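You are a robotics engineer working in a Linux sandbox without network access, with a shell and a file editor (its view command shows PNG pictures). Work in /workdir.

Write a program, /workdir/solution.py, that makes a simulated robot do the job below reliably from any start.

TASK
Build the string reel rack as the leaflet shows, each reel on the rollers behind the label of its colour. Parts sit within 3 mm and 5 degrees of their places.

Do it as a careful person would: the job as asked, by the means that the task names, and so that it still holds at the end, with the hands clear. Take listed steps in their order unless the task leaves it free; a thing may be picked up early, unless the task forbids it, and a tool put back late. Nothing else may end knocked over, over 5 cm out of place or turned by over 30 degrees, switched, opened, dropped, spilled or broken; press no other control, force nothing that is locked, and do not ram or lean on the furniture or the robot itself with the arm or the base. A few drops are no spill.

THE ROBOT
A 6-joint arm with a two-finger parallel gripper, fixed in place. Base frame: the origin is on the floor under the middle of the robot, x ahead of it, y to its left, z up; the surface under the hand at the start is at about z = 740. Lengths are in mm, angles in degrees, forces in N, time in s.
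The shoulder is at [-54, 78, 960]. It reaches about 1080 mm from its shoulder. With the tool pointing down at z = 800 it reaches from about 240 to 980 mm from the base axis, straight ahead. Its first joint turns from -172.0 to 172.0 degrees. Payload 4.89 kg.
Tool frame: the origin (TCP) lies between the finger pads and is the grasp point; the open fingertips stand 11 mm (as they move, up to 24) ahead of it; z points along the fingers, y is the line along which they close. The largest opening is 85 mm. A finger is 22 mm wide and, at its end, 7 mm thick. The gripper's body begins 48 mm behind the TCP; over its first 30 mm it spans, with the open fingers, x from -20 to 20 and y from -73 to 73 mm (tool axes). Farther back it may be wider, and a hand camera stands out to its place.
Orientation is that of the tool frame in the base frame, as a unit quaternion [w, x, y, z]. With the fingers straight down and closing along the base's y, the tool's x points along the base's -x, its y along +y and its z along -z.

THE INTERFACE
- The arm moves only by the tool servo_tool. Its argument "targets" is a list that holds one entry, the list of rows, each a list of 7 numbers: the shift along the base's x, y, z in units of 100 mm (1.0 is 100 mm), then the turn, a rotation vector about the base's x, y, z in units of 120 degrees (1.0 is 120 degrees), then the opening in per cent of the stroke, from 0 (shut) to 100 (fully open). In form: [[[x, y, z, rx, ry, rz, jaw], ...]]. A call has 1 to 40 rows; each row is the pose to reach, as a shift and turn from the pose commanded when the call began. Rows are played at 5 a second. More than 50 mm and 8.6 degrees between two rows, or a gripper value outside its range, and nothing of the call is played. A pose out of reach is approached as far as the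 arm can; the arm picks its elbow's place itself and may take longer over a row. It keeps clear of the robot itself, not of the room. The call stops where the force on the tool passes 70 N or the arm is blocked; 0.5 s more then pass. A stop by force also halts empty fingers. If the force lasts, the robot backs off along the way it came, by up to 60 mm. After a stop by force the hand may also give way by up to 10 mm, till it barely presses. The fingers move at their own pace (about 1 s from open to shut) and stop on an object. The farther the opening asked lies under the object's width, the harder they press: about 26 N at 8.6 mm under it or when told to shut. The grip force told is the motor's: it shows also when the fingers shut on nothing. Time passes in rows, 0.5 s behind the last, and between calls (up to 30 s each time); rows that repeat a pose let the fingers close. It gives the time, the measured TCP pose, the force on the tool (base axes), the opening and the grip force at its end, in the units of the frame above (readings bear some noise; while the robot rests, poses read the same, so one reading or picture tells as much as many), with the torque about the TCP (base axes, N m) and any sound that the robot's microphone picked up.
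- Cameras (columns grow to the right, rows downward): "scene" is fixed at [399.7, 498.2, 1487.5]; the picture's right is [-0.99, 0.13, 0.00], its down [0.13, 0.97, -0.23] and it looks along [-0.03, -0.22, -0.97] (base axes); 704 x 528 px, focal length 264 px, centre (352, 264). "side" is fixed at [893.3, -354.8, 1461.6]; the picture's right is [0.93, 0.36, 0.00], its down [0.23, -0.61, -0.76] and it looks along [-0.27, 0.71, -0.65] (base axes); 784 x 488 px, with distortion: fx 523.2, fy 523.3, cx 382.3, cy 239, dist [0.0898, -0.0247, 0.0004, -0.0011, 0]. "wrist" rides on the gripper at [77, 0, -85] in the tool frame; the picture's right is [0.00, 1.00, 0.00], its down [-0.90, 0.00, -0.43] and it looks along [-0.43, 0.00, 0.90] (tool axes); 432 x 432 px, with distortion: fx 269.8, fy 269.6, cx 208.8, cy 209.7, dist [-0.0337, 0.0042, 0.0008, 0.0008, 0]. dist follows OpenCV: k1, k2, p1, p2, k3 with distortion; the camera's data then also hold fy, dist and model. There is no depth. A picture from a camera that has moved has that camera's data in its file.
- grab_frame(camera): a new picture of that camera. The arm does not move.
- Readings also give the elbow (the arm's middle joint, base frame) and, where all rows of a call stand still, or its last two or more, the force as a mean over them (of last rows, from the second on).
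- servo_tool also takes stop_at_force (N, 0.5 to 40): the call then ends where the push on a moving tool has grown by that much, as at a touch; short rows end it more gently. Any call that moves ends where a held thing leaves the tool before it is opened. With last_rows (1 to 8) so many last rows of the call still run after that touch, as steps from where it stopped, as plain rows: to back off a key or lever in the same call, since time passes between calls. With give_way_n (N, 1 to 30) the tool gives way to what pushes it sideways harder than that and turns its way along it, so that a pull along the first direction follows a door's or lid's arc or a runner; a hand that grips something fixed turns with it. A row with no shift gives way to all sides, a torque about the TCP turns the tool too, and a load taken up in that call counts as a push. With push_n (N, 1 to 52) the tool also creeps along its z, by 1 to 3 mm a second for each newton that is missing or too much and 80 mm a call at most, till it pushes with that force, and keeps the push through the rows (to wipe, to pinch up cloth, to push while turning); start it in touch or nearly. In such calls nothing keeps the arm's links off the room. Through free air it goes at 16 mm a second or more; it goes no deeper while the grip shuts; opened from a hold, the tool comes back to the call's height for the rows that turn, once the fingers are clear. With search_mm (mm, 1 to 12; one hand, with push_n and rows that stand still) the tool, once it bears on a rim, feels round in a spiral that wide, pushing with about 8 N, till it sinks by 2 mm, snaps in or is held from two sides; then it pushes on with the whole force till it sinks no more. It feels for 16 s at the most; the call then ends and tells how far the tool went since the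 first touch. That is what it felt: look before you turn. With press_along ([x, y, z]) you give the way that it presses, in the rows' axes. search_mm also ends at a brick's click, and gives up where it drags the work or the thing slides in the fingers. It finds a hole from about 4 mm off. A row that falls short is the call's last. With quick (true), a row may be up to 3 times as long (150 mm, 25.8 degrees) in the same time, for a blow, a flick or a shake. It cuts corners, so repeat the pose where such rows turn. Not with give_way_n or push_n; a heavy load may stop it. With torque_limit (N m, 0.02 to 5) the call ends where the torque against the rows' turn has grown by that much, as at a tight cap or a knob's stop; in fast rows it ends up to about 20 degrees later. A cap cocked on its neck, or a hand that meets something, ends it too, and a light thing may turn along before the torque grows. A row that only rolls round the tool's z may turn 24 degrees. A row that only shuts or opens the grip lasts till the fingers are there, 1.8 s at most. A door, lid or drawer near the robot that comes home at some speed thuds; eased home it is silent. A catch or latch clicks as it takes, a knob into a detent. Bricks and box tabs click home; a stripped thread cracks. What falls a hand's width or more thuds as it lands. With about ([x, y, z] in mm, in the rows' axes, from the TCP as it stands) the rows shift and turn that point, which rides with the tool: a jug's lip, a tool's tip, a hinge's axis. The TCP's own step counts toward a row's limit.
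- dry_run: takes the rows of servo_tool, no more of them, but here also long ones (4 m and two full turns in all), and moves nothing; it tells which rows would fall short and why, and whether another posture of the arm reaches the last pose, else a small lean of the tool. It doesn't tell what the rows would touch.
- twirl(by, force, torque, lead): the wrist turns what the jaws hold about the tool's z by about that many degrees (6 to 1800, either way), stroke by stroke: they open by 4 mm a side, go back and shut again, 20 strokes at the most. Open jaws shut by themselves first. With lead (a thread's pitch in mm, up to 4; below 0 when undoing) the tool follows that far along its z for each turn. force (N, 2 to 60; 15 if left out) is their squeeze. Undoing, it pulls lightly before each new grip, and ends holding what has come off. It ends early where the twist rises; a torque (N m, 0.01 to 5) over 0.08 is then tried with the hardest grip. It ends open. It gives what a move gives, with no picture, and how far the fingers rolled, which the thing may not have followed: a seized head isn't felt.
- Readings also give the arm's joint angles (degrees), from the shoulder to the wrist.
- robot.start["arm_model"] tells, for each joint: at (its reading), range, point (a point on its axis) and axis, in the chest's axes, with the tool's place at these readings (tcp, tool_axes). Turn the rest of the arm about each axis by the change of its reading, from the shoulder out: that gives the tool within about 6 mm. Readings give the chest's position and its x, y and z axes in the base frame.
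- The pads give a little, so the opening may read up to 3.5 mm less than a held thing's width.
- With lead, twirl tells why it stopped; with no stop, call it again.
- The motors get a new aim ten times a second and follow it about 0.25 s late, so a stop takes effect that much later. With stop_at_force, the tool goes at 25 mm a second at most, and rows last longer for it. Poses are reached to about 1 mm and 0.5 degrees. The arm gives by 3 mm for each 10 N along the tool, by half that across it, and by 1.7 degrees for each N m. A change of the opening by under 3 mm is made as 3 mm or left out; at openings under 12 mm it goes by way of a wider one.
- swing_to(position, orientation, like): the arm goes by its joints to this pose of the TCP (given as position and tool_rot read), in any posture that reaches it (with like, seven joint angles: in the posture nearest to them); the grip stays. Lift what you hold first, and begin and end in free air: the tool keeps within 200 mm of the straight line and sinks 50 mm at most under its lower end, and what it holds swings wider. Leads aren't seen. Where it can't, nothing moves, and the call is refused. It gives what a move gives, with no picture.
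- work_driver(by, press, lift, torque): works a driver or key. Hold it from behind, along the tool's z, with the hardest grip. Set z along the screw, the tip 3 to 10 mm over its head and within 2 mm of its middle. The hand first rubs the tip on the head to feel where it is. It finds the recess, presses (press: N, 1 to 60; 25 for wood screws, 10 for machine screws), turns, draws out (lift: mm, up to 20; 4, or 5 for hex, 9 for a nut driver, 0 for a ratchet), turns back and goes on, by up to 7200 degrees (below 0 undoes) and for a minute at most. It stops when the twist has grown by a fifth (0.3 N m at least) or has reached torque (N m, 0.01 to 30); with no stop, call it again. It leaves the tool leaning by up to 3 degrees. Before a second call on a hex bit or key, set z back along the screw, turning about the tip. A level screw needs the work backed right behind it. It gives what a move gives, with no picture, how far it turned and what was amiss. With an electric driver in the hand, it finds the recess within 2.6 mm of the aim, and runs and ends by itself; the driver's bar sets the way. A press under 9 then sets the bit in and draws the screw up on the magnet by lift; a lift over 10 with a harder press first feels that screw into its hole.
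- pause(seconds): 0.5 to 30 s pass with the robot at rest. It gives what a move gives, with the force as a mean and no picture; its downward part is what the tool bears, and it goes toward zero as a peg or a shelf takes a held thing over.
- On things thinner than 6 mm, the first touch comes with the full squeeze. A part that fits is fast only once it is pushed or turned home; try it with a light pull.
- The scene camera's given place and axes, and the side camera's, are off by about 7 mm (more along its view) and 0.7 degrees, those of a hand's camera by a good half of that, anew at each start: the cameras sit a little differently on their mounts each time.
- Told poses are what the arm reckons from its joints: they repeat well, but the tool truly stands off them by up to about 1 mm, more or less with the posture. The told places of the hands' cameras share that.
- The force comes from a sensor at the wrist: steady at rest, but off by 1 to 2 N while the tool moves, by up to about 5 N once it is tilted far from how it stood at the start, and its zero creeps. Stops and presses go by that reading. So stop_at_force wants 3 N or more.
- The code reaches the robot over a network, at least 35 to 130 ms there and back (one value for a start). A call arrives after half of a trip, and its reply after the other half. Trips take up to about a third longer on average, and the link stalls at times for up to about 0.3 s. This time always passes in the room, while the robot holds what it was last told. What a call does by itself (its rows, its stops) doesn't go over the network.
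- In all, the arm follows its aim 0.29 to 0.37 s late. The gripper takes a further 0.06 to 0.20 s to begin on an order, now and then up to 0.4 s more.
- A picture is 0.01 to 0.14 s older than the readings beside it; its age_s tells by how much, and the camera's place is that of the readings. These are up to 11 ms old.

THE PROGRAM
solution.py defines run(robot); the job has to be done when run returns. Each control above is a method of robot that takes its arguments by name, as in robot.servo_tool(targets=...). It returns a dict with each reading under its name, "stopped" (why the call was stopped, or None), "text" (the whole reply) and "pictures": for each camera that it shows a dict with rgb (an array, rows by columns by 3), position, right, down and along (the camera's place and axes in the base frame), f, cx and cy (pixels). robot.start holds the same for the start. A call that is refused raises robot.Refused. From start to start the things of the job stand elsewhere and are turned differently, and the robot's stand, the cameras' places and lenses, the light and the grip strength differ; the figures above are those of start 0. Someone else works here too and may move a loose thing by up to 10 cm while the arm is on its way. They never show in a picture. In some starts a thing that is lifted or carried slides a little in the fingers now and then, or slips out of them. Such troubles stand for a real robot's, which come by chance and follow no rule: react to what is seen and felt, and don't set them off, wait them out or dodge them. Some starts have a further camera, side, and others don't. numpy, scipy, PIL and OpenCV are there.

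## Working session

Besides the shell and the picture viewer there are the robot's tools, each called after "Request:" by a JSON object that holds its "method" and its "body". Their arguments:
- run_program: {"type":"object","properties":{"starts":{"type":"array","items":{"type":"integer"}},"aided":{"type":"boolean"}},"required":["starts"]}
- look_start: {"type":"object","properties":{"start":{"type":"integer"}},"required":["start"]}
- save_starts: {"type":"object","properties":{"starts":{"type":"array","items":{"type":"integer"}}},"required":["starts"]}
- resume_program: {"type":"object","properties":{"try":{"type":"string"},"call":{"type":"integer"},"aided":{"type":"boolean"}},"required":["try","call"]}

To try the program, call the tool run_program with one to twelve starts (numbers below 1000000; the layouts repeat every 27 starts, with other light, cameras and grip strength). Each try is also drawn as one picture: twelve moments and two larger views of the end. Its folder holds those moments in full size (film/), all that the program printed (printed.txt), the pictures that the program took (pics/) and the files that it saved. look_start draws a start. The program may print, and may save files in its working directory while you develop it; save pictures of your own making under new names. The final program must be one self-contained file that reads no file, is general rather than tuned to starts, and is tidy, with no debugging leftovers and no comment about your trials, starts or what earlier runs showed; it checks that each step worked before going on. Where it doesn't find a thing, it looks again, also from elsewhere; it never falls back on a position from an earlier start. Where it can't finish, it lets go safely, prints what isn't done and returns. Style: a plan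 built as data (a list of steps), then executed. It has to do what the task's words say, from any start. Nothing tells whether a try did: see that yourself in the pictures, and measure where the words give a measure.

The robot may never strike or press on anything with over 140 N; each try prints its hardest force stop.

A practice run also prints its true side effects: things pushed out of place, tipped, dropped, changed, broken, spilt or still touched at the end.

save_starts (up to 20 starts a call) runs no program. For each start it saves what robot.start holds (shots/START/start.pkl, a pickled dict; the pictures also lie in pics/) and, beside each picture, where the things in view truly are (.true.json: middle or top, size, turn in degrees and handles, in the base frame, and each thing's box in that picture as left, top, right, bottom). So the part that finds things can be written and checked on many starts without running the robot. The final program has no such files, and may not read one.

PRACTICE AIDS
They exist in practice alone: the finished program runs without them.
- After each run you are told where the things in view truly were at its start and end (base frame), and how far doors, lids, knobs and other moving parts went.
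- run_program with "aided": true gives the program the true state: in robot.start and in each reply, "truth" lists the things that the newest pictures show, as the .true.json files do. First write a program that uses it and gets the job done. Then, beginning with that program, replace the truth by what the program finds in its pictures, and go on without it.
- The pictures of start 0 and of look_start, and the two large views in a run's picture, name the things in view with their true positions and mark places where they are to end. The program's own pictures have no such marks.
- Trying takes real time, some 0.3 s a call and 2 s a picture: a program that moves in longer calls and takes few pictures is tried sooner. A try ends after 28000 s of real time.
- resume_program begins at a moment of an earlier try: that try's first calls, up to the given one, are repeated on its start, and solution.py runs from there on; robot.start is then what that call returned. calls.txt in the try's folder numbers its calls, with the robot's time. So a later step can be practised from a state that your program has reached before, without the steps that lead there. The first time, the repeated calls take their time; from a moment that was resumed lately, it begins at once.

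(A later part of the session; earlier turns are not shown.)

```bash
cd /workdir; cat src/10_geometry.py src/20_kit.py src/30_vision.py
```

```text
"""Builds the string reel rack: dividers, rollers, reels, uprights, top bar.

Things are found with the wrist camera, first by colour and then by laying the edges of their
models on the pictures. Lengths are in mm, angles in degrees, poses are 4 x 4 matrices.
"""
import functools
import heapq
import itertools
from dataclasses import dataclass, field, replace

import cv2
import numpy as np
from numpy.linalg import inv, norm
from scipy.spatial import ConvexHull, KDTree
from scipy.spatial.transform import Rotation
from scipy.stats import qmc

TABLE = 740.0
FULL_OPENING = 85.0
X, Y, Z = np.eye(3)


class Setback(Exception):
    """A step went wrong and may be tried again. place tells where to look, if not below the hand."""

    def __init__(self, message, place=None):
        super().__init__(message)
        self.place = place


class Bump(Setback):
    """The arm, or what it holds, ran into something."""


class Failure(Exception):
    """The job cannot be finished."""


# ---------------------------------------------------------------- poses

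def pose_of(position=(0, 0, 0), axes=np.eye(3)):
    pose = np.eye(4)
    pose[:3, :3], pose[:3, 3] = axes, position
    return pose


def shift(x=0.0, y=0.0, z=0.0):
    return pose_of((x, y, z))


def turn(vector):
    return pose_of(axes=cv2.Rodrigues(np.radians(np.asarray(vector, float)))[0])


def about(point, motion):
    return pose_of(point) @ motion @ pose_of(-point)


def turn_vector(pose):
    return Rotation.from_matrix(pose[:3, :3]).as_rotvec(degrees=True)


def twist(six):
    return shift(*six[:3]) @ turn(six[3:])


def spot(pose):
    return pose[:3, 3]


def carry(pose, points):
    return np.asarray(points) @ pose[:3, :3].T + pose[:3, 3]


def unit(vectors):
    return vectors / np.maximum(norm(vectors, axis=-1, keepdims=True), 1e-9)


def bearing(vector):
    return np.degrees(np.arctan2(vector[1], vector[0]))


def wrap(angle):
    return (angle + 180) % 360 - 180


def angle_between(a, b):
    return np.degrees(np.arccos(np.clip(unit(a) @ unit(b), -1, 1)))


def aligning(a, b):
    """The shortest turn that takes direction a to direction b."""
    return turn(unit(np.cross(a, b)) * angle_between(a, b))


# ---------------------------------------------------------------- shapes

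class Solid:
    """A box, or with round_about the cylinder inside that box along this axis."""

    def __init__(self, low, high, round_about=None, pose=np.eye(4)):
        low, high = np.array(low, float), np.array(high, float)
        self.pose = pose @ pose_of((low + high) / 2)
        self.inverse = inv(self.pose)
        self.half = abs(high - low) / 2
        self.axis = round_about
        self.across = [] if round_about is None else [i for i in range(3) if i != round_about]
        self.flat = [i for i in range(3) if i not in self.across]
        self.radius = self.half[self.across[0]] if self.across else 0.0

    def distance(self, points):
        local = carry(self.inverse, points)
        beyond = abs(local[:, self.flat]) - self.half[self.flat]
        if self.across:
            beyond = np.column_stack([beyond, norm(local[:, self.across], axis=1) - self.radius])
        return norm(np.maximum(beyond, 0), axis=1) + np.minimum(beyond.max(axis=1), 0)

    def hides(self, points, eye, grow):
        """Which of the points lie behind the solid, grown on all sides, as seen from the eye."""
        start = carry(self.inverse, points)
        way = carry(self.inverse, eye) - start + 1e-9
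        half = self.half[self.flat] + grow
        walls = np.stack([(side * half - start[:, self.flat]) / way[:, self.flat] for side in (-1, 1)])
        enter, leave = walls.min(axis=0).max(axis=1), walls.max(axis=0).min(axis=1)
        if self.across:
            start, way = start[:, self.across], way[:, self.across]
            a, b = (way * way).sum(axis=1), (start * way).sum(axis=1)
            root = np.sqrt(np.maximum(b * b - a * ((start * start).sum(axis=1) - (self.radius + grow) ** 2), 0))
            enter, leave = np.maximum(enter, (-b - root) / a), np.minimum(leave, (-b + root) / a)
        return np.maximum(enter, 0) < np.minimum(leave, 1)

    def skin(self, spacing):
        """Points all over the surface."""
        ticks = [np.linspace(-1, 1, 1 + int(np.ceil(2 * half / spacing))) for half in self.half]
        for i in self.across:
            ticks[i] = np.linspace(-1, 1, max(5, len(ticks[i])))
        grid = np.stack(np.meshgrid(*ticks), axis=-1).reshape(-1, 3)
        grid = grid[abs(grid).max(axis=1) == 1]
        if self.across:
            section = grid[:, self.across]
            grid[:, self.across] = unit(section) * abs(section).max(axis=1, keepdims=True)
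        return carry(self.pose, grid * self.half)


def spread(points, count):
    """So many of the points, as far from each other as may be."""
    chosen, gaps = [], norm(points - points.mean(axis=0), axis=1) + 1000
    for _ in range(count):
        chosen.append(points[gaps.argmax()])
        gaps = np.minimum(gaps, norm(points - chosen[-1], axis=1))
    return np.array(chosen)


OUTLINE, MARK, RECESS, CREASE = range(4)
BEVEL = 0.35


class Shape:
    """Solids that take up room, and samples of the edges that show in pictures.

    An edge sample holds its point, its tangent, the normals of its two faces and its sort.
    """

    def __init__(self, *solids):
        self.solids = list(solids)
        self.limbed = []
        self.edges = np.zeros((0, 13))
        self.skin = np.vstack([solid.skin(7) for solid in solids])
        self.centre = (self.skin.min(axis=0) + self.skin.max(axis=0)) / 2
        self.radius = norm(self.skin - self.centre, axis=1).max()
        inside = qmc.scale(qmc.Halton(3, scramble=False).random(10000), self.skin.min(axis=0), self.skin.max(axis=0))
        self.core = spread(inside[self.distance(inside) < -1], 60)

    @property
    def halo(self):
        """Points a little outside the core."""
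        margin = max(8, self.radius / 12)
        points = self.centre + (self.core - self.centre) * (1 + margin / abs(self.core - self.centre).max(axis=0))
        return points[self.distance(points) > margin / 3]

    def _add(self, points, tangents, first, second, sort):
        columns = [np.broadcast_to(column, points.shape) for column in (points, tangents, first, second)]
        self.edges = np.vstack([self.edges, np.column_stack(columns + [np.full(len(points), sort)])])

    def line(self, a, b, first, second, sort=OUTLINE):
        length = norm(b - a)
        steps = np.linspace(1.5, length - 1.5, int(1.6 * length ** 0.6))
        self._add(a + steps[:, None] * unit(b - a), unit(b - a), first, second, sort)

    def loop(self, corners, normal, sort=OUTLINE):
        """The rim of a face whose corners run counter-clockwise about its normal."""
        corners = np.array(corners, float)
        for a, b in zip(corners, np.roll(corners, -1, axis=0)):
            if norm(b - a) > 5:
                self.line(a, b, normal, unit(np.cross(b - a, normal)), sort)

    def prism(self, corners, normal, depth):
        """All edges of the body that reaches from a face to this depth behind it."""
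        corners = np.array(corners, float)
        self.loop(corners, normal)
        self.loop(corners[::-1] - depth * normal, -normal)
        sides = unit(np.cross(np.roll(corners, -1, axis=0) - corners, normal))
        for corner, before, after in zip(corners, np.roll(sides, 1, axis=0), sides):
            if np.cross(before, after) @ normal > 0:
                self.line(corner, corner - depth * normal, before, after)

    def circle(self, centre, normal, radius, sort=OUTLINE):
        angles = np.linspace(0, 2 * np.pi, int(10 * radius ** 0.5), endpoint=False)[:, None]
        spokes = np.cos(angles) * np.roll(normal, 1) + np.sin(angles) * np.roll(normal, 2)
        self._add(centre + radius * spokes, np.cross(normal, spokes), normal, spokes, sort)

    def cylinders(self, *solids):
        for solid in solids:
            self.limbed.append(solid)
            for normal in (solid.pose[:3, solid.axis], -solid.pose[:3, solid.axis]):
                self.circle(spot(solid.pose) + normal * solid.half[solid.axis], normal, solid.radius)

    def distance(self, points):
        return np.min([solid.distance(points) for solid in self.solids], axis=0)

    def hides(self, points, eye, grow):
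        return np.any([solid.hides(points, eye, grow) for solid in self.solids], axis=0)

    def contour(self, eye):
        """Points, tangents, outward directions and sorts of the edges seen from the eye."""
        points, tangents, first, second, sorts = np.split(self.edges, [3, 6, 9, 12], axis=1)
        facing = np.array([(unit(eye - points) * normal).sum(axis=1, keepdims=True) for normal in (first, second)])
        sorts = np.where((sorts == OUTLINE) & (facing.min(axis=0) > 0.12), CREASE, sorts)
        shown = np.where(sorts == OUTLINE, facing.prod(axis=0) < 0, facing[0] > 0)[:, 0]
        points = points - BEVEL * (sorts == CREASE) * np.where(facing[0] > facing[1], second, first)
        rows = [np.hstack([points, tangents, second + first * (sorts == OUTLINE), sorts])[shown]]
        for solid in self.limbed:
            axis, half = solid.pose[:3, solid.axis], solid.half[solid.axis]
            toward = np.cross(axis, np.cross(eye - spot(solid.pose), axis))
            share = solid.radius / max(norm(toward), solid.radius)
            steps = np.linspace(1.2 - half, half - 1.2, int(1.6 * (2 * half) ** 0.6))
            for side in (-1, 1) if share < 1 else ():
                out = share * unit(toward) + side * np.sqrt(1 - share ** 2) * np.cross(axis, unit(toward))
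                limb = spot(solid.pose) + solid.radius * out + steps[:, None] * axis
                rows.append(np.hstack([limb, np.tile([*axis, *out, OUTLINE], (len(limb), 1))]))
        rows = np.vstack(rows)
        rows = rows[~self.hides(rows[:, :3], eye, -0.15)]
        return rows[:, :3], rows[:, 3:6], rows[:, 6:9], rows[:, 9]


def rectangle(x0, x1, y0, y1, z):
    return [(x0, y0, z), (x1, y0, z), (x1, y1, z), (x0, y1, z)]


# ---------------------------------------------------------------- the kit
# Every part is gripped across its y. The base's origin is on its top, midway between its pins.

BASE_HEIGHT, SLOT_DEPTH, PIN_HEIGHT = 22.0, 12.0, 24.0
SLOTS, BAYS, PINS, NOTCHES = (-81, -27, 27, 81), (-54, 0, 54), (-116, 116), (-35, 35)
LABEL_Y = -84.0
DIVIDER_TOP = 60 - SLOT_DEPTH
ROLLER_LEVEL = DIVIDER_TOP - 10
REEL_LEVEL = ROLLER_LEVEL + np.sqrt(66 ** 2 - 35.6 ** 2)
SHOULDER, TENON_TOP = 168.0, 186.0


def base_shape():
    pins = [Solid((x - 4, -4, 0), (x + 4, 4, PIN_HEIGHT), 2) for x in PINS]
    eyelets = [Solid((x - 6, -73, 0), (x + 6, -70, 22)) for x in BAYS]
    shape = Shape(Solid((-135, -92, -BASE_HEIGHT), (135, 70, 0)), *pins, *eyelets)
    shape.prism(rectangle(-135, 135, -91.9, 70.1, 0), Z, BASE_HEIGHT)
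    for x in SLOTS:
        shape.loop(rectangle(x - 8.7, x + 8.7, -55.6, 55.6, 0)[::-1], Z, RECESS)
    for x in PINS:
        shape.circle(np.array([x, 0, PIN_HEIGHT]), Z, 3.0, MARK)
    shape.core = np.array([(x, y, -2) for x in np.linspace(-130, 130, 15) for y in np.linspace(-87, 65, 8)
                           if abs(x) > 100 or y > 60])
    return shape


def divider_shape():
    teeth = [Solid((a, -8, 0), (b, 8, 30)) for a, b in ((-55, -41.6), (-28.4, 28.4), (41.6, 55))]
    shape = Shape(Solid((-55, -8, -30), (55, 8, 14)), *teeth)
    half = [(55, -30), (55, 30), (44, 30), (41.6, 26), (41.6, 14), (28.4, 14), (28.4, 26), (26, 30)]
    profile = half + [(-x, z) for x, z in half[::-1]]
    shape.prism([(x, -8, z) for x, z in profile], -Y, 16)
    return shape


def roller_shape():
    caps = [Solid((side * 90.5, -10, -10), (side * 96.5, 10, 10), 0) for side in (-1, 1)]
    shape = Shape(Solid((-90.5, -6, -6), (90.5, 6, 6), 0), *caps)
    shape.cylinders(*shape.solids)
    return shape


def reel_shape():
    flanges = [Solid((-60, side * 12, -60), (60, side * 15, 60), 1) for side in (-1, 1)]
    shape = Shape(Solid((-55, -12, -55), (55, 12, 55), 1), *flanges)
    shape.cylinders(*flanges)
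    shape.core = np.array([carry(turn(angle * Y), (0, y, radius)) for angle in range(-72, 73, 8)
                           for y, radius in ((-13, 58), (0, 54), (13, 58))])
    return shape


def upright_shape():
    shape = Shape(Solid((-10, -10, 0), (10, 10, SHOULDER), 2), Solid((-5, -5, SHOULDER), (5, 5, TENON_TOP - 3), 2))
    shape.cylinders(shape.solids[0])
    shape.limbed.append(shape.solids[1])
    shape.circle(SHOULDER * Z, Z, 5.1, MARK)
    shape.circle(TENON_TOP * Z, Z, 3.5, MARK)
    return shape


def bar_shape():
    shape = Shape(Solid((-130, -12, -7), (130, 12, 7)))
    shape.prism(rectangle(-130, 130, -12, 12, 7), Z, 14)
    for x, side in itertools.product(PINS, (-1, 1)):
        shape.circle(np.array([x, 0, 7 * side]), side * Z, 5.7, MARK)
    return shape


def leaflet_shape():
    lean = shift(0, -96.5, 5) @ turn(60 * X)
    shape = Shape(Solid((-210, 0, -3), (210, 300, 0), pose=lean))
    shape.solids.append(Solid((-205, 30, 0), (205, 96, 170)))
    shape.loop(carry(lean, rectangle(-210, 210, 0, 300, 0)), lean[:3, 2], MARK)
    return shape


def fingertip(opening):
    """How far the fingertips stand ahead of the TCP."""
    return np.sqrt(57.5 ** 2 - (opening / 2 - 5.7) ** 2) - 33


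def link(a, b, width, thickness):
    """A bar of the gripper's linkage between two points (y, z) of the tool frame."""
    way = np.subtract(b, a)
    return Solid((-width / 2, -thickness / 2, -thickness / 2), (width / 2, norm(way) + thickness / 2, thickness / 2),
                 pose=shift(0, *a) @ turn(bearing(way) * X))


@functools.lru_cache(maxsize=None)
def hand_shape(opening):
    """The gripper and its camera in the tool frame."""
    inner, tip = opening / 2, fingertip(opening)
    crank = np.radians(32.6) - np.arcsin((inner - 5.7) / 57.5)
    knuckle = np.array([30.6 + 31.8 * np.cos(crank), -83.5 + 31.8 * np.sin(crank)])
    solids = [Solid((-20, -38, -90), (20, 38, -54)), Solid((-38, -38, -240), (38, 38, -80), 2),
              Solid((-57, -18, -130), (-37, 18, -85)), Solid((37, -8, -135), (70, 8, -108)),
              Solid((64, -22, -125), (102, 22, -80))]
    for side in (-1, 1):
        mirror = np.array([side, 1])
        joint, heel = mirror * (inner + 7.5, tip - 44.5), mirror * (inner + 25.5, tip - 51)
        solids += [Solid((-11, side * inner, tip - 38), (11, side * (inner + 7.5), tip)),
                   Solid((-8, side * inner, tip - 38), (8, side * (inner + 10.5), tip - 7.5)),
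                   Solid((-8, side * inner, tip - 38), (8, side * (inner + 14), tip - 11)),
                   link(joint, heel, 27, 13), link(mirror * (13.2, -77.5), joint, 39, 12),
                   link(mirror * knuckle, heel, 27, 13), link(mirror * (30.6, -83.5), mirror * knuckle, 27, 13)]
    return Shape(*solids)


@dataclass(eq=False)
class Kind:
    """A sort of thing: its model, the turns that leave it the same, and how it is handled."""
    name: str
    shape: Shape
    colour: str
    spin_axis: int = None       # the axis that it is round about
    flips: tuple = ()           # axes about which half a turn changes nothing
    width: float = 0.0          # across the grip
    lift: float = 0.0           # straight up, till it is free of where it was kept
    engage: float = 0.0         # how far above its seat it meets the rack
    tumbles: tuple = ()         # turns in which it may lie when it does not stand as in the rack
    floors: tuple = (0,)        # heights over the table at which it may stand
    ends: tuple = (0 * X,)      # its points that must come down exactly over their places
    waists: tuple = ()          # points about which it looks much the same when turned upside down

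    def likenesses(self, step=15):
        flips = [np.eye(4)] + [turn(180 * axis) for axis in self.flips]
        if self.spin_axis is None:
            return flips
        return [turn(angle * np.eye(3)[self.spin_axis]) @ flip for angle in range(0, 360, step) for flip in flips]


BASE = Kind("base", base_shape(), "brown")
LEAFLET = Kind("leaflet", leaflet_shape(), "white", floors=(3.5,))
DIVIDER = Kind("divider", divider_shape(), "black", None, (Z,), 16, 70, SLOT_DEPTH,
               (30 * X, 60 * X, 90 * X, 180 * X, 90 * Y), (0, 8, BASE_HEIGHT), (55 * X - 30 * Z, -55 * X - 30 * Z), (0 * Z,))
ROLLER = Kind("roller", roller_shape(), "steel", 0, (Z,), 12, 40, 20, (), (0, 8), (85 * X, -85 * X))
UPRIGHT = Kind("upright", upright_shape(), "yellow", 2, (), 20, 70, PIN_HEIGHT, (90 * X,), (0, 8), waists=(SHOULDER / 2 * Z,))
BAR = Kind("top bar", bar_shape(), "brown", None, (X, Y, Z), 24, 40, TENON_TOP - SHOULDER, (30 * X, 90 * X), (0, 8, 16), tuple(x * X for x in PINS))
REELS = {colour: Kind(f"{colour} reel", reel_shape(), colour, 1, (Z,), 30, 75, 14, (), (8, BASE_HEIGHT + REEL_LEVEL - 60))
         for colour in ("teal", "purple", "orange")}
PARTS = {UPRIGHT: 2, **{reel: 1 for reel in REELS.values()}, BAR: 1, DIVIDER: 4, ROLLER: 2}


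@dataclass(eq=False)
class Thing:
    kind: Kind
    pose: np.ndarray

    @property
    def centre(self):
        return carry(self.pose, self.kind.shape.centre)

    @property
    def skin(self):
        return carry(self.pose, self.kind.shape.skin)

    @property
    def core(self):
        return carry(self.pose, self.kind.shape.core)

    def distance(self, points):
        return self.kind.shape.distance(carry(inv(self.pose), points))

    def misfit(self, pose):
        """How far the thing stands out of the room that it would fill at that pose."""
        return Thing(self.kind, pose).distance(self.skin).max()
# ---------------------------------------------------------------- seeing

FIXED = 1e-4
LEVEL = (10, 10, FIXED, FIXED, FIXED, 5)
LOOSE = (5, 5, 4, 8, 8, 5)


COLOURS = {     # hue and saturation, from and to, in a picture whose table is grey
    "brown": (-5, 24.5, 0.16, 0.72), "orange": (16, 28, 0.42, 0.9), "yellow": (31, 55, 0.58, 1.1),
    "teal": (175, 206, 0.22, 1.1), "purple": (245, 305, 0.14, 1.1), "white": (-30, 35, 0.045, 0.17),
    "grey": (-90, 360, -1, 0.07)}


class Camera:
    """What is learnt about the wrist camera: how it sits off its told place, and how it tints the table."""

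    def __init__(self):
        self.error, self.tint = np.eye(4), np.ones(3)


def told_pose(picture):
    axes = np.column_stack([picture["right"], picture["down"], picture["along"]])
    return pose_of(picture["position"], Rotation.from_matrix(axes).as_matrix())


def sample(image, pixels, interpolation=cv2.INTER_LINEAR):
    """The image at a two-dimensional array of pixel positions."""
    columns, rows = (np.ascontiguousarray(pixels[..., i], np.float32) for i in (0, 1))
    return cv2.remap(image, columns, rows, interpolation)


def band(values, low, high, softness):
    return np.clip(np.minimum(values - low, high - values) / softness + 0.5, 0, 1)


class View:
    """A wrist picture without distortion, and which of its pixels the hand leaves free."""

    def __init__(self, picture, tool, opening, camera):
        self.told, self.tool, self.camera = told_pose(picture), tool, camera
        self.focal = np.array([picture["f"], picture.get("fy", picture["f"])])
        self.middle = np.array([picture["cx"], picture["cy"]])
        self.lens = lens = np.array([[self.focal[0], 0, self.middle[0]], [0, self.focal[1], self.middle[1]], [0, 0, 1]])
        rgb = np.asarray(picture["rgb"], np.float32)
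        maps = cv2.initUndistortRectifyMap(lens, np.asarray(picture.get("dist", np.zeros(5)), float), None, lens,
                                           rgb.shape[1::-1], cv2.CV_32FC1)
        self.rgb = cv2.remap(rgb, *maps, cv2.INTER_CUBIC, borderMode=cv2.BORDER_REPLICATE).clip(0, 255)
        self.free = np.pad(self.beside(hand_shape(round(opening)), tool, 4)[5:-5, 5:-5], 5)
        self.colour = functools.lru_cache(maxsize=None)(self._colour)

    @property
    def pose(self):
        return self.told @ self.camera.error

    def project(self, points):
        local = carry(inv(self.pose), points)
        return local[..., :2] / np.maximum(local[..., 2:], 1) * self.focal + self.middle

    def at(self, image, points):
        return sample(image, self.project(points)[None])[0]

    def beside(self, shape, pose, margin):
        """Marks the pixels that lie more than the margin outside a shape's silhouette."""
        covered = np.zeros(self.rgb.shape[:2], np.uint8)
        for solid in shape.solids:
            points = carry(pose, solid.skin(20))
            points = points[carry(inv(self.pose), points)[:, 2] > 20]
            if len(points):
                cv2.fillConvexPoly(covered, cv2.convexHull(self.project(points).round().astype(np.int32)), 1)
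        return 1 - cv2.dilate(covered, np.ones((2 * margin + 1,) * 2, np.uint8))

    def filtered(self, image, operation, size):
        """Opens or closes the image with a square that measures this size on the table."""
        side = int(size * self.focal[0] / max(self.pose[2, 3] - TABLE - 20, 100)) | 1
        return cv2.morphologyEx(image, operation, np.ones((side, side), np.uint8))

    def _colour(self, name):
        """How well each pixel goes with a colour, from 0 to 1."""
        rgb = cv2.GaussianBlur(self.rgb / self.camera.tint.astype(np.float32), (0, 0), 0.8)
        hue, saturation, value = cv2.split(cv2.cvtColor(rgb, cv2.COLOR_RGB2HSV))
        if name in COLOURS:
            first, last, pale, deep = COLOURS[name]
            fits = band((hue + 45) % 360 - 45, first, last, 3) * band(saturation, pale, deep, 0.01 + max(pale, 0) / 6)
            if name == "white":
                return self.filtered(cv2.medianBlur(fits * (value > 0.65 * np.percentile(value, 90)), 5), cv2.MORPH_CLOSE, 60)
            return fits
        if name == "black":
            shade = value / (self.filtered(value, cv2.MORPH_CLOSE, 130) + 1)
            return band(shade * (1 + saturation), -1, 0.66, 0.15)
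        grey = band(saturation, -1, 0.29, 0.1)
        gleam = band(value / (self.filtered(value, cv2.MORPH_OPEN, 14) + 1), 1.25, 100, 0.2)
        return np.maximum(grey - self.filtered(grey, cv2.MORPH_OPEN, 22), grey * self.filtered(gleam, cv2.MORPH_DILATE, 6))

    def shows(self, points, others=()):
        """Which of the points are in the picture and hidden by neither the hand nor the other things."""
        if not len(points):
            return np.zeros(0, bool)
        shown = sample(self.free, self.project(points)[None], cv2.INTER_NEAREST)[0] > 0
        eye = spot(self.pose)
        rays = unit(points - eye)
        for thing in others:
            near = shown & (norm(np.cross(rays, thing.centre - eye), axis=1) < thing.kind.shape.radius + 3)
            if near.any():
                local = inv(thing.pose)
                shown[near] = ~thing.kind.shape.hides(carry(local, points[near]), carry(local, eye), 1.5)
        return shown


@dataclass
class Matches:
    """Model points, and the picture's edges that were found across them."""
    points: np.ndarray
    normals: np.ndarray
    pixels: np.ndarray
    found: np.ndarray
    sorts: np.ndarray

    def misses(self, view, pose):
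        return ((self.pixels - view.project(carry(pose, self.points))) * self.normals).sum(axis=1)


def match_edges(view, thing, others, reach):
    """Looks for the thing's edges up to reach pixels from where they should be."""
    points, tangents, outward, sorts = thing.kind.shape.contour(carry(inv(thing.pose), spot(view.pose)))
    shown = view.shows(carry(thing.pose, points), others)
    points, tangents, outward, sorts = points[shown], tangents[shown], outward[shown], sorts[shown]
    if not len(points):
        return Matches(points, np.zeros((0, 2)), np.zeros((0, 2)), np.zeros(0, bool), sorts)
    pixels, ahead, outside = (view.project(carry(thing.pose, p)) for p in (points, points + tangents, points + outward))
    along = unit(ahead - pixels)
    normals = along[:, ::-1] * (1, -1)
    normals *= np.where(((outside - pixels) * normals).sum(axis=1) < 0, -1, 1)[:, None]
    offsets = np.arange(-reach - 1, reach + 1.01, 0.5)
    across = pixels[:, None] + offsets[:, None] * normals[:, None]
    profile = np.mean([sample(view.rgb, across + k * along[:, None], cv2.INTER_CUBIC) for k in (-1.2, 0, 1.2)], axis=0)
    change, offsets = profile[:, 2:] - profile[:, :-2], offsets[2:-2]
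    brighter_outside = np.where(sorts == RECESS, -1, (sorts == OUTLINE) * (thing.kind.colour == "black"))
    slope = norm(change, axis=2) * (change.sum(axis=2) * brighter_outside[:, None] >= 0)
    before, here, after = slope[:, :-2], slope[:, 1:-1], slope[:, 2:]
    contrast = here / (norm(profile[:, 2:-2], axis=2) + 60)
    merit = contrast * (here >= before) * (here >= after) * np.exp(-0.5 * (offsets / reach) ** 2)
    best = np.arange(len(points)), merit.argmax(axis=1)
    bend = np.minimum(before[best] - 2 * here[best] + after[best], -1e-6)
    offset = offsets[best[1]] + np.clip(0.25 * (before[best] - after[best]) / bend, -0.5, 0.5)
    return Matches(points, normals, pixels + offset[:, None] * normals, merit[best] > 0.035, sorts)


def pixel_gradients(view, points, normals):
    """How many pixels along its normal each point's image goes per mm along the base's axes."""
    local = carry(inv(view.pose), points)
    flat = normals * view.focal / local[:, 2:]
    return np.column_stack([flat, -(flat * local[:, :2]).sum(axis=1) / local[:, 2]]) @ view.pose[:3, :3].T


def twist_gradients(points, gradients, frame):
    """The same per mm and per degree of a twist in the given frame."""
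    gradients = gradients @ frame[:3, :3]
    return np.hstack([gradients, np.radians(np.cross(carry(inv(frame), points), gradients))])


@dataclass(order=True)
class Fit:
    support: float              # the share of the thing's edges that the pictures bear out
    samples: int = field(compare=False)
    pose: np.ndarray = field(compare=False)


def fit_edges(thing, views, others, frame, leeway, reaches=(6, 4, 2.5, 1.5), calibrate=False):
    """Finds the pose near the thing's at which its edges lie on the pictures'.

    leeway tells how far it may be off along and about the frame's axes. Blur makes outlines swell,
    which is solved for too, and with calibrate so is the camera's mount.
    """
    camera = views[0].camera
    first_error = camera.error
    stiffness = 1 / np.array([*leeway, *np.repeat((5, 0.7) if calibrate else (FIXED, FIXED), 3), 1]) ** 2
    state, pose = np.zeros(13), thing.pose

    def match(reach):
        return [(view, match_edges(view, Thing(thing.kind, pose), others, reach)) for view in views]

    for reach in reaches:
        matched = match(reach)
        for softness in (reach / 2, reach / 3, reach / 4):
            curvature, pull = np.diag(stiffness), -stiffness * state
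            for view, matches in matched:
                points, swells = carry(pose, matches.points), matches.sorts == OUTLINE
                misses = matches.misses(view, pose) - state[12] * swells
                gradients = pixel_gradients(view, points, matches.normals)
                rows = np.column_stack([twist_gradients(points, gradients, frame @ shift(*state[:3])),
                                        -twist_gradients(points, gradients, view.pose), swells])
                weights = matches.found / (1 + (misses / softness) ** 2) ** 2
                curvature += rows.T @ (rows * weights[:, None])
                pull += rows.T @ (weights * misses)
            state += np.linalg.solve(curvature, pull)
            pose = frame @ twist(state[:6]) @ inv(frame) @ thing.pose
            if calibrate:
                camera.error = first_error @ twist(state[6:12])
    borne_out = np.concatenate([(matches.found & (abs(matches.misses(view, pose)) < 1))[matches.sorts != CREASE]
                                for view, matches in match(2.5)])
    return Fit(borne_out.sum() / max(len(borne_out), 10), len(borne_out), pose)
```

```bash
cd /workdir; cat src/40_finding.py src/50_arm.py src/60_grips.py
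```

```text
# ---------------------------------------------------------------- finding

CREDIBLE = 0.47
AREA = np.array([(-200.0, -500.0), (1100.0, 1100.0)])
TABLE_GRID = np.array([(x, y, TABLE) for x in np.arange(*AREA[:, 0], 10) for y in np.arange(*AREA[:, 1], 10)])


def table_tint(views):
    """The commonest greyish tint at the table's level."""
    points = TABLE_GRID[abs(norm(TABLE_GRID[:, :2], axis=1) - 650) < 250]
    pixels = np.vstack([view.at(view.rgb, points)[view.shows(points)] for view in views]) + 1
    tints = pixels / pixels.mean(axis=1, keepdims=True)
    tints = tints[norm(tints - 1, axis=1) < 0.2]
    crowds = [tints[norm(tints - tint, axis=1) < 0.035] for tint in tints[::20]]
    return max(crowds, key=len).mean(axis=0) if crowds else np.ones(3)


def colour_votes(kind, view, known):
    """For each pixel, how it speaks for or against showing such a thing, and whether it has a say."""
    say = view.free.copy()
    for thing in known:
        if thing.kind is not BASE or kind.colour in ("brown", "orange"):
            say &= view.beside(thing.kind.shape, thing.pose, 1)
    doubt = 0.4 if kind is ROLLER else 0.6
    return np.dstack([(view.colour(kind.colour) - doubt) / (1 - doubt) * say, say]).astype(np.float32)


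def colour_volume(kind, views, known, cell, levels):
    """The mean vote of the views for each cell of the room over the table, by level, y and x."""
    size = tuple(np.ceil((AREA[1] - AREA[0]) / cell).astype(int))
    votes = [colour_votes(kind, view, known) for view in views]
    layers = []
    for level in range(levels):
        plane = np.array([[cell, 0, AREA[0, 0]], [0, cell, AREA[0, 1]], [0, 0, TABLE + level * cell], [0, 0, 1]])
        total = sum(cv2.warpPerspective(vote, view.lens @ inv(view.pose)[:3] @ plane, size,
                                        flags=cv2.WARP_INVERSE_MAP | cv2.INTER_LINEAR) for view, vote in zip(views, votes))
        layers.append(total[..., 0] / (total[..., 1] + 1))
    return np.array(layers)


def best_places(shape, rests, volume, cell, count):
    """The rests, shifted to where the volume has the colour within the shape and none around it."""
    probes, row = np.vstack([shape.core, shape.halo]), volume.shape[2]
    weights = np.where(shape.distance(probes) < 0, 1 / len(shape.core), -0.5 / len(shape.halo)).astype(np.float32)
    around = np.ones((int(shape.radius / cell / 3) | 1,) * 2, np.uint8)
    hopeful, trials = [np.flatnonzero(cv2.dilate(layer, around) > 0.4) for layer in volume], []
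    for rest in rests:
        steps = np.round((carry(rest, probes) - TABLE * Z) / cell).astype(int)
        steps[:, 2] = steps[:, 2].clip(0, len(volume) - 1)
        cells = hopeful[round(steps[weights > 0, 2].mean())]
        scores = volume.take(cells[:, None] + steps @ (1, row, volume[0].size), mode="clip") @ weights
        places = np.column_stack([cells % row, cells // row]) * cell + AREA[0]
        while len(scores) and scores.max() > 0.3:
            place = places[scores.argmax()]
            trials.append((scores.max(), shift(*place) @ rest))
            scores[norm(places - place, axis=1) < 6 * cell] = 0
    scores, trials = np.array([score for score, _ in trials]), np.array([pose for _, pose in trials])
    for _ in range(count):
        if not len(trials):
            break
        best = trials[scores.argmax()]
        yield best
        relative = inv(best) @ trials
        cores = np.einsum("nij,kj->nki", relative[:, :3, :3], shape.core) + relative[:, None, :3, 3]
        apart = shape.distance(cores.reshape(-1, 3)).reshape(len(trials), -1).max(axis=1)
        scores, trials = (scores - 0.15 * (apart < shape.radius))[apart > 3 * cell], trials[apart > 3 * cell]


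def likely_poses(kind, views, known, tumbles, floors, count):
    """For each of the tumbles, so many poses at which the colours suggest a thing of this kind."""
    shape = kind.shape
    cell = shape.solids[0].half.min() / 2 if kind.width else 8.0
    rests = [turn(tumble) @ pose_of(-shape.centre) for tumble in tumbles]
    heights = [carry(rest, shape.skin)[:, 2] for rest in rests]
    volume = colour_volume(kind, views, known, cell, int((np.ptp(heights, axis=1).max() + max(floors)) / cell) + 4)
    yaws = np.arange(0, 360, 90 * cell / shape.radius)
    for rest, height in zip(rests, heights):
        turned = [shift(z=TABLE + floor - height.min()) @ turn(yaw * Z) @ rest for floor in floors for yaw in yaws]
        for pose in best_places(shape, turned, volume, cell, count):
            yield pose
            if kind is BASE:
                yield about(carry(pose, shape.centre), turn(180 * Z)) @ pose


def colour_share(thing, views, others):
    """How much of the thing has its colour. The best view weighs most, since others may be dazzled."""
    fits = [view.at(view.colour(thing.kind.colour), thing.core)[view.shows(thing.core, others)] for view in views]
    overall = sum(map(np.sum, fits)) / (sum(map(len, fits)) + 5)
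    return max(overall, *((overall + 2 * fit.sum() / (len(fit) + 10)) / 3 for fit in fits))


@dataclass(order=True)
class Reading:
    """A thing that the views may show, and how well they bear it out, from 0 to 1."""
    merit: float = 0.0
    thing: Thing = field(default=None, compare=False)


def sharpened(kind, pose, views, others, leeway, reaches, trust=1.0):
    thing = Thing(kind, pose)
    views = [view for view in views if view.shows(thing.core).any()]
    if len(views) < 2:
        return Reading(0.0, thing)
    fit = fit_edges(thing, views, others, pose_of(thing.centre), leeway, reaches)
    thing.pose = fit.pose
    if any(other.distance(thing.core).min() < -3 for other in others if other.kind is not BASE):
        return Reading(0.0, thing)
    return Reading(trust * fit.support * fit.samples / (fit.samples + 20) * np.sqrt(colour_share(thing, views, others)), thing)


def best_reading(kind, pose, views, others):
    """The thing near a rough pose: standing level on one of its floors, or else lying anyhow."""
    if not kind.width:
        return sharpened(kind, pose, views, others, LEVEL, (20, 14, 9, 6, 4, 2))
    thing, level = sharpened(kind, pose, views, others, (5, 5, 3, FIXED, FIXED, 5), (5, 3.5, 2)).thing, Reading()
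    drop = min((thing.skin[:, 2].min() - TABLE - floor for floor in kind.floors), key=abs)
    if pose[2, 2] > 0.99 and abs(drop) < 10:
        flat = shift(z=-drop) @ about(thing.centre, aligning(pose[:3, 2], Z)) @ thing.pose
        level = sharpened(kind, flat, views, others, LEVEL, (3, 2, 1.5))
    if level.merit > 0.8:
        return level
    poses = [thing.pose] + [thing.pose @ about(point, turn(180 * X)) for point in kind.waists]
    return max(level, *(sharpened(kind, pose, views, others, LOOSE, (4, 3, 2, 1.5), trust=0.87) for pose in poses))


def find(kind, views, known, guesses=()):
    """The best reading of one more thing of this kind, besides the known ones."""
    searches = [([0 * X], kind.floors, 6)]
    if kind.width:
        searches += [(kind.tumbles, (0, 8, BASE_HEIGHT), 3)] * bool(kind.tumbles) + [([0 * X], range(0, 80, 6), 4)]
    best = Reading()
    for poses in itertools.chain([guesses], (likely_poses(kind, views, known, *search) for search in searches)):
        for pose in poses:
            best = max(best, best_reading(kind, pose, views, known))
            if best.merit > 0.75:
                return best
        if best.merit > CREDIBLE and not kind.tumbles and poses is not guesses:
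            break
    nudges = [pose_of((6 if kind.width else 40) * way) for way in (X, -X, Y, -Y)] if best.thing else []
    return max([best] + [best_reading(kind, best.thing.pose @ nudge, views, known) for nudge in nudges])


def read_labels(base, views):
    """The colours of the labels, bay by bay."""
    def share(colour, bay):
        points = carry(base.pose, [(bay + x, LABEL_Y + y, 0) for x in range(-20, 21, 4) for y in (-4, 0, 4)])
        return np.concatenate([view.at(view.colour(colour), points)[view.shows(points)] for view in views]).mean()

    colours = max(itertools.permutations(REELS), key=lambda order: sum(map(share, order, BAYS)))
    trace("labels", colours, list(map(share, colours, BAYS)))
    if not np.median(list(map(share, colours, BAYS))) > 0.3:
        raise Setback("the labels cannot be read")
    return colours


class Outline:
    """The convex outline of points as seen from above."""

    def __init__(self, *points):
        self.sides = ConvexHull(np.vstack(points)[:, :2]).equations

    def excess(self, points):
        """How far the points reach beyond it."""
        return (points[:, :2] @ self.sides[:, :2].T + self.sides[:, 2]).max()

    def inward(self, point):
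        """The way in from the side that is nearest to the point."""
        return -np.append(self.sides[np.argmax(self.sides @ (*point[:2], 1)), :2], 0)


class Room:
    """Where the table is bare, how far its top is known to reach, and what is known to be free of walls."""

    def __init__(self, views, things):
        seen = np.array([view.shows(TABLE_GRID, things) for view in views])
        grey = np.array([view.at(view.colour("grey"), TABLE_GRID) for view in views])
        bare = (grey * seen).sum(axis=0) > 0.6 * np.maximum(seen.sum(axis=0), 2)
        self.clutter = KDTree(TABLE_GRID[~bare, :2])
        margins = self.margins(TABLE_GRID)
        self.bare_spots = TABLE_GRID[(margins > 40) & (TABLE_GRID[:, :2] % 30 == 0).all(axis=1)]
        self.top = np.vstack([TABLE_GRID[margins > 15], *(thing.skin for thing in things)])
        self.free = Outline(self.top, 150 * np.array([X, Y, -X, -Y]))

    def margins(self, points):
        """How far the table is bare around each of the points."""
        return self.clutter.query(points[:, :2])[0]
# ---------------------------------------------------------------- moving

DOWN = turn(180 * Y)
CAMERA_IN_TOOL = np.array([77.0, 0.0, -85.0])
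CAMERA_LEAN = 17.5
FOREARM_RADIUS = 65


def tool_pose(position, yaw, pitch=0.0):
    """The tool points down, its camera looks toward the yaw; pitch swings the fingers that way."""
    return pose_of(position) @ turn(yaw * Z) @ turn(-pitch * Y) @ DOWN


class Arm:
    def __init__(self, robot):
        self.robot = robot
        self._read(robot.start)
        self.aim, self.jaw = self.pose, FULL_OPENING
        model = robot.start["arm_model"]
        first, shoulder, _, elbow, wrist, _, flange = np.array(model["point"])
        sideways, outward, tcp = np.array(model["axis"][1]), -np.array(model["axis"][5]), np.array(model["tcp"])
        self.root = first + robot.start["chest position"]
        self.span = norm(np.cross(elbow - shoulder, sideways)) + norm(np.cross(wrist - elbow, sideways))
        self.side_offset, self.wrist_offset = (flange - first) @ sideways, (flange - wrist) @ outward
        self.tool_length = (wrist - tcp) @ np.cross(outward, sideways)

    def _read(self, reply):
        w, x, y, z = reply["tool_rot"]
        self.pose = pose_of(reply["position"], Rotation.from_quat([x, y, z, w]).as_matrix())
        self.opening, self.force = reply["grip_width"], np.array(reply["wrist_force"])

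    def _wrist(self, pose):
        """The first joint's angle, the way to the side of the arm, and from the wrist to the hand's hub."""
        hub = spot(pose) - self.tool_length * pose[:3, 2]
        first = bearing(hub - self.root) - np.degrees(np.arcsin(min(1, self.side_offset / norm((hub - self.root)[:2]))))
        sideways = turn(first * Z)[:3, 1]
        return first, hub, sideways, unit(np.cross(pose[:3, 2], sideways))

    def posture(self, pose):
        """The reach that is to spare at a pose, and the angles of the first and the last joint."""
        first, hub, sideways, outward = self._wrist(pose)
        stretch = norm(hub - self.wrist_offset * outward - self.side_offset * sideways - self.root)
        return self.span - stretch, first, bearing((-outward @ pose[:3, 0], outward @ pose[:3, 1]))

    def forearm(self, pose):
        """Points along the middle of the wrist and the forearm."""
        _, hub, sideways, outward = self._wrist(pose)
        bend = hub - self.wrist_offset * outward
        wrist = bend - self.side_offset * sideways
        back = self.root - wrist
        elbow = wrist + back / 2 + unit(np.cross(sideways, back)) * np.sqrt(max(self.span ** 2 - back @ back, 0)) / 2
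        return np.vstack([hub, np.linspace(bend, wrist, 3), np.linspace(wrist, elbow, 6)])

    def cramp(self, pose):
        """How much too near a pose is: low down the hand would meet the robot's body, high up the upper arm."""
        hub = self._wrist(pose)[1]
        return max(np.interp(hub[2] - self.tool_length, (780, 1040), (340, 440)) - norm(hub[:2]), 0)

    def reaches(self, pose):
        spare, _, last = self.posture(pose)
        return spare > 10 and abs(last) < 160 and not self.cramp(pose)

    def within_reach(self, pose):
        """The pose, shifted toward or away from the robot as far as it takes to be within reach."""
        inward = unit((self.root - self._wrist(pose)[1]) * (1, 1, 0))
        for _ in range(20):
            lacking = max(8 - self.posture(pose)[0], 0) - self.cramp(pose)
            if abs(lacking) < 0.1:
                break
            pose = pose_of(lacking * inward) @ pose
        return pose

    def _coordinates(self, pose):
        """Position, yaw and lean; the yaw is counted so that the last joint never passes its stop."""
        upright = aligning(pose[:3, 2], -Z) @ pose
        _, first, last = self.posture(pose)
        yaw = first - last + wrap(bearing(-upright[:3, 0]) - first + last)
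        return np.array([*spot(pose), yaw, *turn_vector(turn(-yaw * Z) @ pose @ DOWN)])

    def line(self, start, goal, step=45.0):
        """Rows from one pose to the next."""
        a, b = self._coordinates(start), self._coordinates(goal)
        count = int(np.ceil(max(norm((b - a)[:3]) / step, norm((b - a)[3:]) / 8, 1)))
        return [pose_of(c[:3]) @ turn(c[3] * Z) @ turn(c[4:]) @ DOWN for c in np.linspace(a, b, count + 1)[1:]]

    def play(self, poses, jaw=None, **options):
        """Plays the poses as rows. Tells whether they ended at a touch that was asked for."""
        self.jaw = self.jaw if jaw is None else jaw
        for first in range(0, len(poses), 40):
            steps = [np.round([*(spot(pose) - spot(self.aim)) / 100, *turn_vector(pose @ inv(self.aim)) / 120], 3)
                     for pose in poses[first:first + 40]]
            rows = [step.tolist() + [float(100 * self.jaw / FULL_OPENING)] for step in steps]
            try:
                reply = self.robot.servo_tool(targets=[rows], **options)
            except self.robot.Refused as refusal:
                raise Setback(f"a move was refused: {refusal}") from refusal
            self._read(reply)
            self.aim = pose_of(spot(self.aim) + 100 * steps[-1][:3], (turn(120 * steps[-1][3:]) @ self.aim)[:3, :3])
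            stop = reply["stopped"] or ("a pose was out of reach" if "out of reach" in reply["text"] else "")
            if "row's line" in stop:
                way = unit(steps[-1][:3])
                self.aim = pose_of(way * (way @ (spot(self.pose) - spot(self.aim)))) @ self.aim
            elif stop or norm(spot(self.pose) - spot(self.aim)) > 12:
                self.aim = self.pose
            if "as much as was asked" in stop:
                return True
            if stop:
                raise (Bump if "force" in stop or "blocked" in stop else Setback)(stop.split(";")[0])
        return False

    def move(self, *goals, step=45.0, rest=0, **options):
        poses = [self.aim]
        for goal in goals:
            poses += self.line(poses[-1], goal, step)
        return self.play(poses[1:] + poses[-1:] * rest, **options)

    def ascent(self, pose, level):
        """Poses from this one up to a level, as straight as the reach allows."""
        rise = max(level - pose[2, 3], 0)
        return [self.within_reach(shift(z=z) @ pose) for z in np.linspace(0, rise, 1 + int(np.ceil(rise / 40)))]

    def set_jaw(self, opening):
        self.play([self.aim] * 2, jaw=opening)

    def settle(self, goal, points, tolerance=0.35):
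        """Brings points of the tool frame finely over their places at the goal.

        The motors leave out very small steps, so the last row changes every coordinate distinctly.
        """
        wanted, errors = goal, []
        for attempt in range(8):
            side = (-1) ** attempt
            aside = pose_of(spot(wanted) + (2.6 * side, 2.6 * side, 6), (turn(np.full(3, 1.25 * side)) @ wanted)[:3, :3])
            self.play(self.line(self.aim, aside, 15) + [aside, wanted, wanted])
            miss = (carry(self.pose, points) - carry(goal, points))[:, :2]
            trace("settle", np.round(miss, 2).tolist())
            if norm(miss, axis=1).max() < tolerance + 0.03 * attempt:
                break
            errors.append([*(spot(self.pose) - spot(wanted)), *turn_vector(self.pose @ inv(wanted))])
            bias = np.sum(errors, axis=0) / (len(errors) + 2)
            wanted = pose_of(spot(goal) - bias[:3], (turn(-bias[3:]) @ goal)[:3, :3])




# ---------------------------------------------------------------- choosing grips

@dataclass
class Grip:
    tool: np.ndarray            # the tool's pose on the part
    width: float
    dislike: float
    then_up: np.ndarray         # the part's side that is up when it is set down
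    direct: bool = False        # it may go straight into the rack, without being set down and gripped anew
    in_hand: np.ndarray = None  # the part's pose in the tool frame, once the pads have squared it
    opening: int = 0            # of the fingers on their way to the part


# How a part that has fallen over is brought a quarter turn nearer to standing: its kind, the side that is
# up, the side that is to be up, the side that the hand is on, the way and width across, the fingertips' place.
# The last ones only carry it to where there is room for that.
TURNINGS = [(DIVIDER, Y, X, Y + X, Z, 60, (-8, 2, 0)),
            (DIVIDER, Y, -X, Y - X, Z, 60, (8, 2, 0)),
            (DIVIDER, X, Z, X + Z, Y, 16, (6, 0, 2)),
            (DIVIDER, -Z, X, X - Z, Y, 16, (6, 0, -2)),
            (DIVIDER, -Z, -X, -X - Z, Y, 16, (-6, 0, -2)),
            *((UPRIGHT, X, Z, X + Z, Y, 20, (0, 0, z)) for z in (105, 130)),
            (UPRIGHT, -Z, X, X - Z, Y, 20, (0, 0, 80)),
            *((BAR, Y, Y + side * 1.3 * Z, Y, Z, 14, (x, 4, 0)) for side in (-1, 1) for x in (0, -70, 70)),
            *((DIVIDER, Y, Y, Y, Z, 60, (x, -3, 0)) for x in (0, -18, 18)),
            *((DIVIDER, X, X, X, Y, 16, (x, 0, 0)) for x in (25, 40)),
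            *((DIVIDER, up, up, up, Y, 16, z * up) for up in (Z, -Z) for z in (5, 20)),
            *((UPRIGHT, X, X, X, Y, 20, (-7, 0, z)) for z in (85, 55, 115))]


def usual_grips(kind):
    """Grips on a part that stands as it will in the rack."""
    def grip(dislike, point, yaw, pitch, depth):
        return Grip(tool_pose(point, yaw, pitch) @ shift(z=depth - fingertip(kind.width)), kind.width, dislike, Z, True)

    leans, ends = (0, -10, 10, -20, 20), ((0, -1), (180, 1))
    if kind is DIVIDER:
        for yaw, pitch, x, z in itertools.product((0, 180), leans + (-30, 30, -40), (0, -8, 8, -16, 16), (12, 21)):
            yield grip(abs(pitch) / 8 + abs(x) / 6 + z / 4, (x, 0, z), yaw, pitch, 11)
    elif kind is ROLLER:
        for (yaw, side), pitch, x in itertools.product(ends, leans[:3], (3, 18)):
            yield grip(abs(pitch) / 3 + x / 8, (side * x, 0, 0), yaw, pitch, 7.5 - abs(pitch) / 5)
    elif kind is BAR:
        for (yaw, side), pitch, x, depth in itertools.product(ends, leans, (32, 45), (8, 5, 2)):
            yield grip(abs(pitch) / 5 + x / 8 + 8 - depth, (side * x, 0, 0), yaw, pitch, depth)
    elif kind is UPRIGHT:
        for yaw, pitch in itertools.product(range(0, 360, 15), leans):
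            yield grip(abs(pitch) / 3, (0, 0, 142), yaw, pitch, 16)
    else:
        for yaw, pitch, round_rim in itertools.product((0, 180), leans + (-30, 30), (0, -15, 15, -30, 30)):
            yield grip(abs(pitch) / 10 + abs(round_rim) / 8, turn(round_rim * Y)[:3, 2] * 44, yaw, pitch, 13)


def turning_grips(kind, up, then_up, back, across, width, tip):
    dislike, step = (45, 18) if (up == then_up).all() else (20, 8)
    dislike += norm(tip - kind.shape.centre) / 10
    for side, swing in itertools.product((-1, 1), step * np.arange(-2, 3)):
        ahead = carry(turn(swing * across), -unit(back))
        axes = np.column_stack([np.cross(side * across, ahead), side * across, ahead])
        yield Grip(pose_of(tip, axes) @ shift(z=-fingertip(width)), width, dislike + abs(swing) / 6, unit(then_up))


def grips_on(part):
    """The grips that suit the way the part lies. Where it leans, the hand leans with it or the pads square it."""
    kind = part.kind
    sorts = [(Z, usual_grips(kind))] + [(up, turning_grips(kind, up, *rest)) for of, up, *rest in TURNINGS if of is kind]
    for up, grips in sorts:
        like = max(kind.likenesses(3), key=lambda like: round((part.pose @ like)[2, :3] @ up, 5))
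        tilt = angle_between((part.pose @ like)[2, :3], up)
        for grip in grips if tilt < 60 else ():
            tool, grip.in_hand, grip.then_up = part.pose @ like @ grip.tool, inv(like @ grip.tool), carry(like, grip.then_up)
            pads, level = carry(tool, (fingertip(grip.width) - 6) * Z), tool[:3, 1] * (1, 1, 0)
            roll = angle_between(tool[:3, 1], level)
            tools = [(about(pads, aligning(tool[:3, 1], level)) @ tool, roll / 2)] + [(tool, roll / 4)] * int(roll > 7)
            if tilt > 7 and grip.direct:
                grip.direct, grip.dislike = False, grip.dislike + 15
            for (tool, skew), (gap, narrowness) in itertools.product(tools, ((14, 0), (7, 3), (4, 6), (24, 6))):
                yield replace(grip, tool=inv(part.pose) @ tool, opening=grip.width + gap, dislike=grip.dislike + skew + narrowness)


def clearance(points, things, enough=60.0):
    """The least distance from the points to the things, as far as it is under what is enough."""
    for thing in things:
        near = points[norm(points - thing.centre, axis=1) < thing.kind.shape.radius + enough]
        if len(near):
            enough = min(enough, thing.distance(near).min())
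    return enough


def swept(points, poses):
    return np.vstack([carry(pose, points) for pose in poses])


def clears_floor(hand, tool, floor):
    """The fingertips may come close to the floor; the rest of the hand must stay well above it."""
    return (carry(tool, hand)[:, 2] - floor > np.clip(-hand[:, 2] / 4, 1, 20)).all()


def cheapest_first(choices, *further_costs):
    """The choices of (dislike, choice) pairs by rising total cost. Further costs are reckoned only at need."""
    queue = [(dislike, 0, number, choice) for number, (dislike, choice) in enumerate(choices)]
    heapq.heapify(queue)
    while queue and queue[0][0] < np.inf:
        cost, reckoned, number, choice = heapq.heappop(queue)
        if reckoned == len(further_costs):
            trace("choice", cost)
            yield choice
        else:
            heapq.heappush(queue, (cost + further_costs[reckoned](choice), reckoned + 1, number, choice))
```

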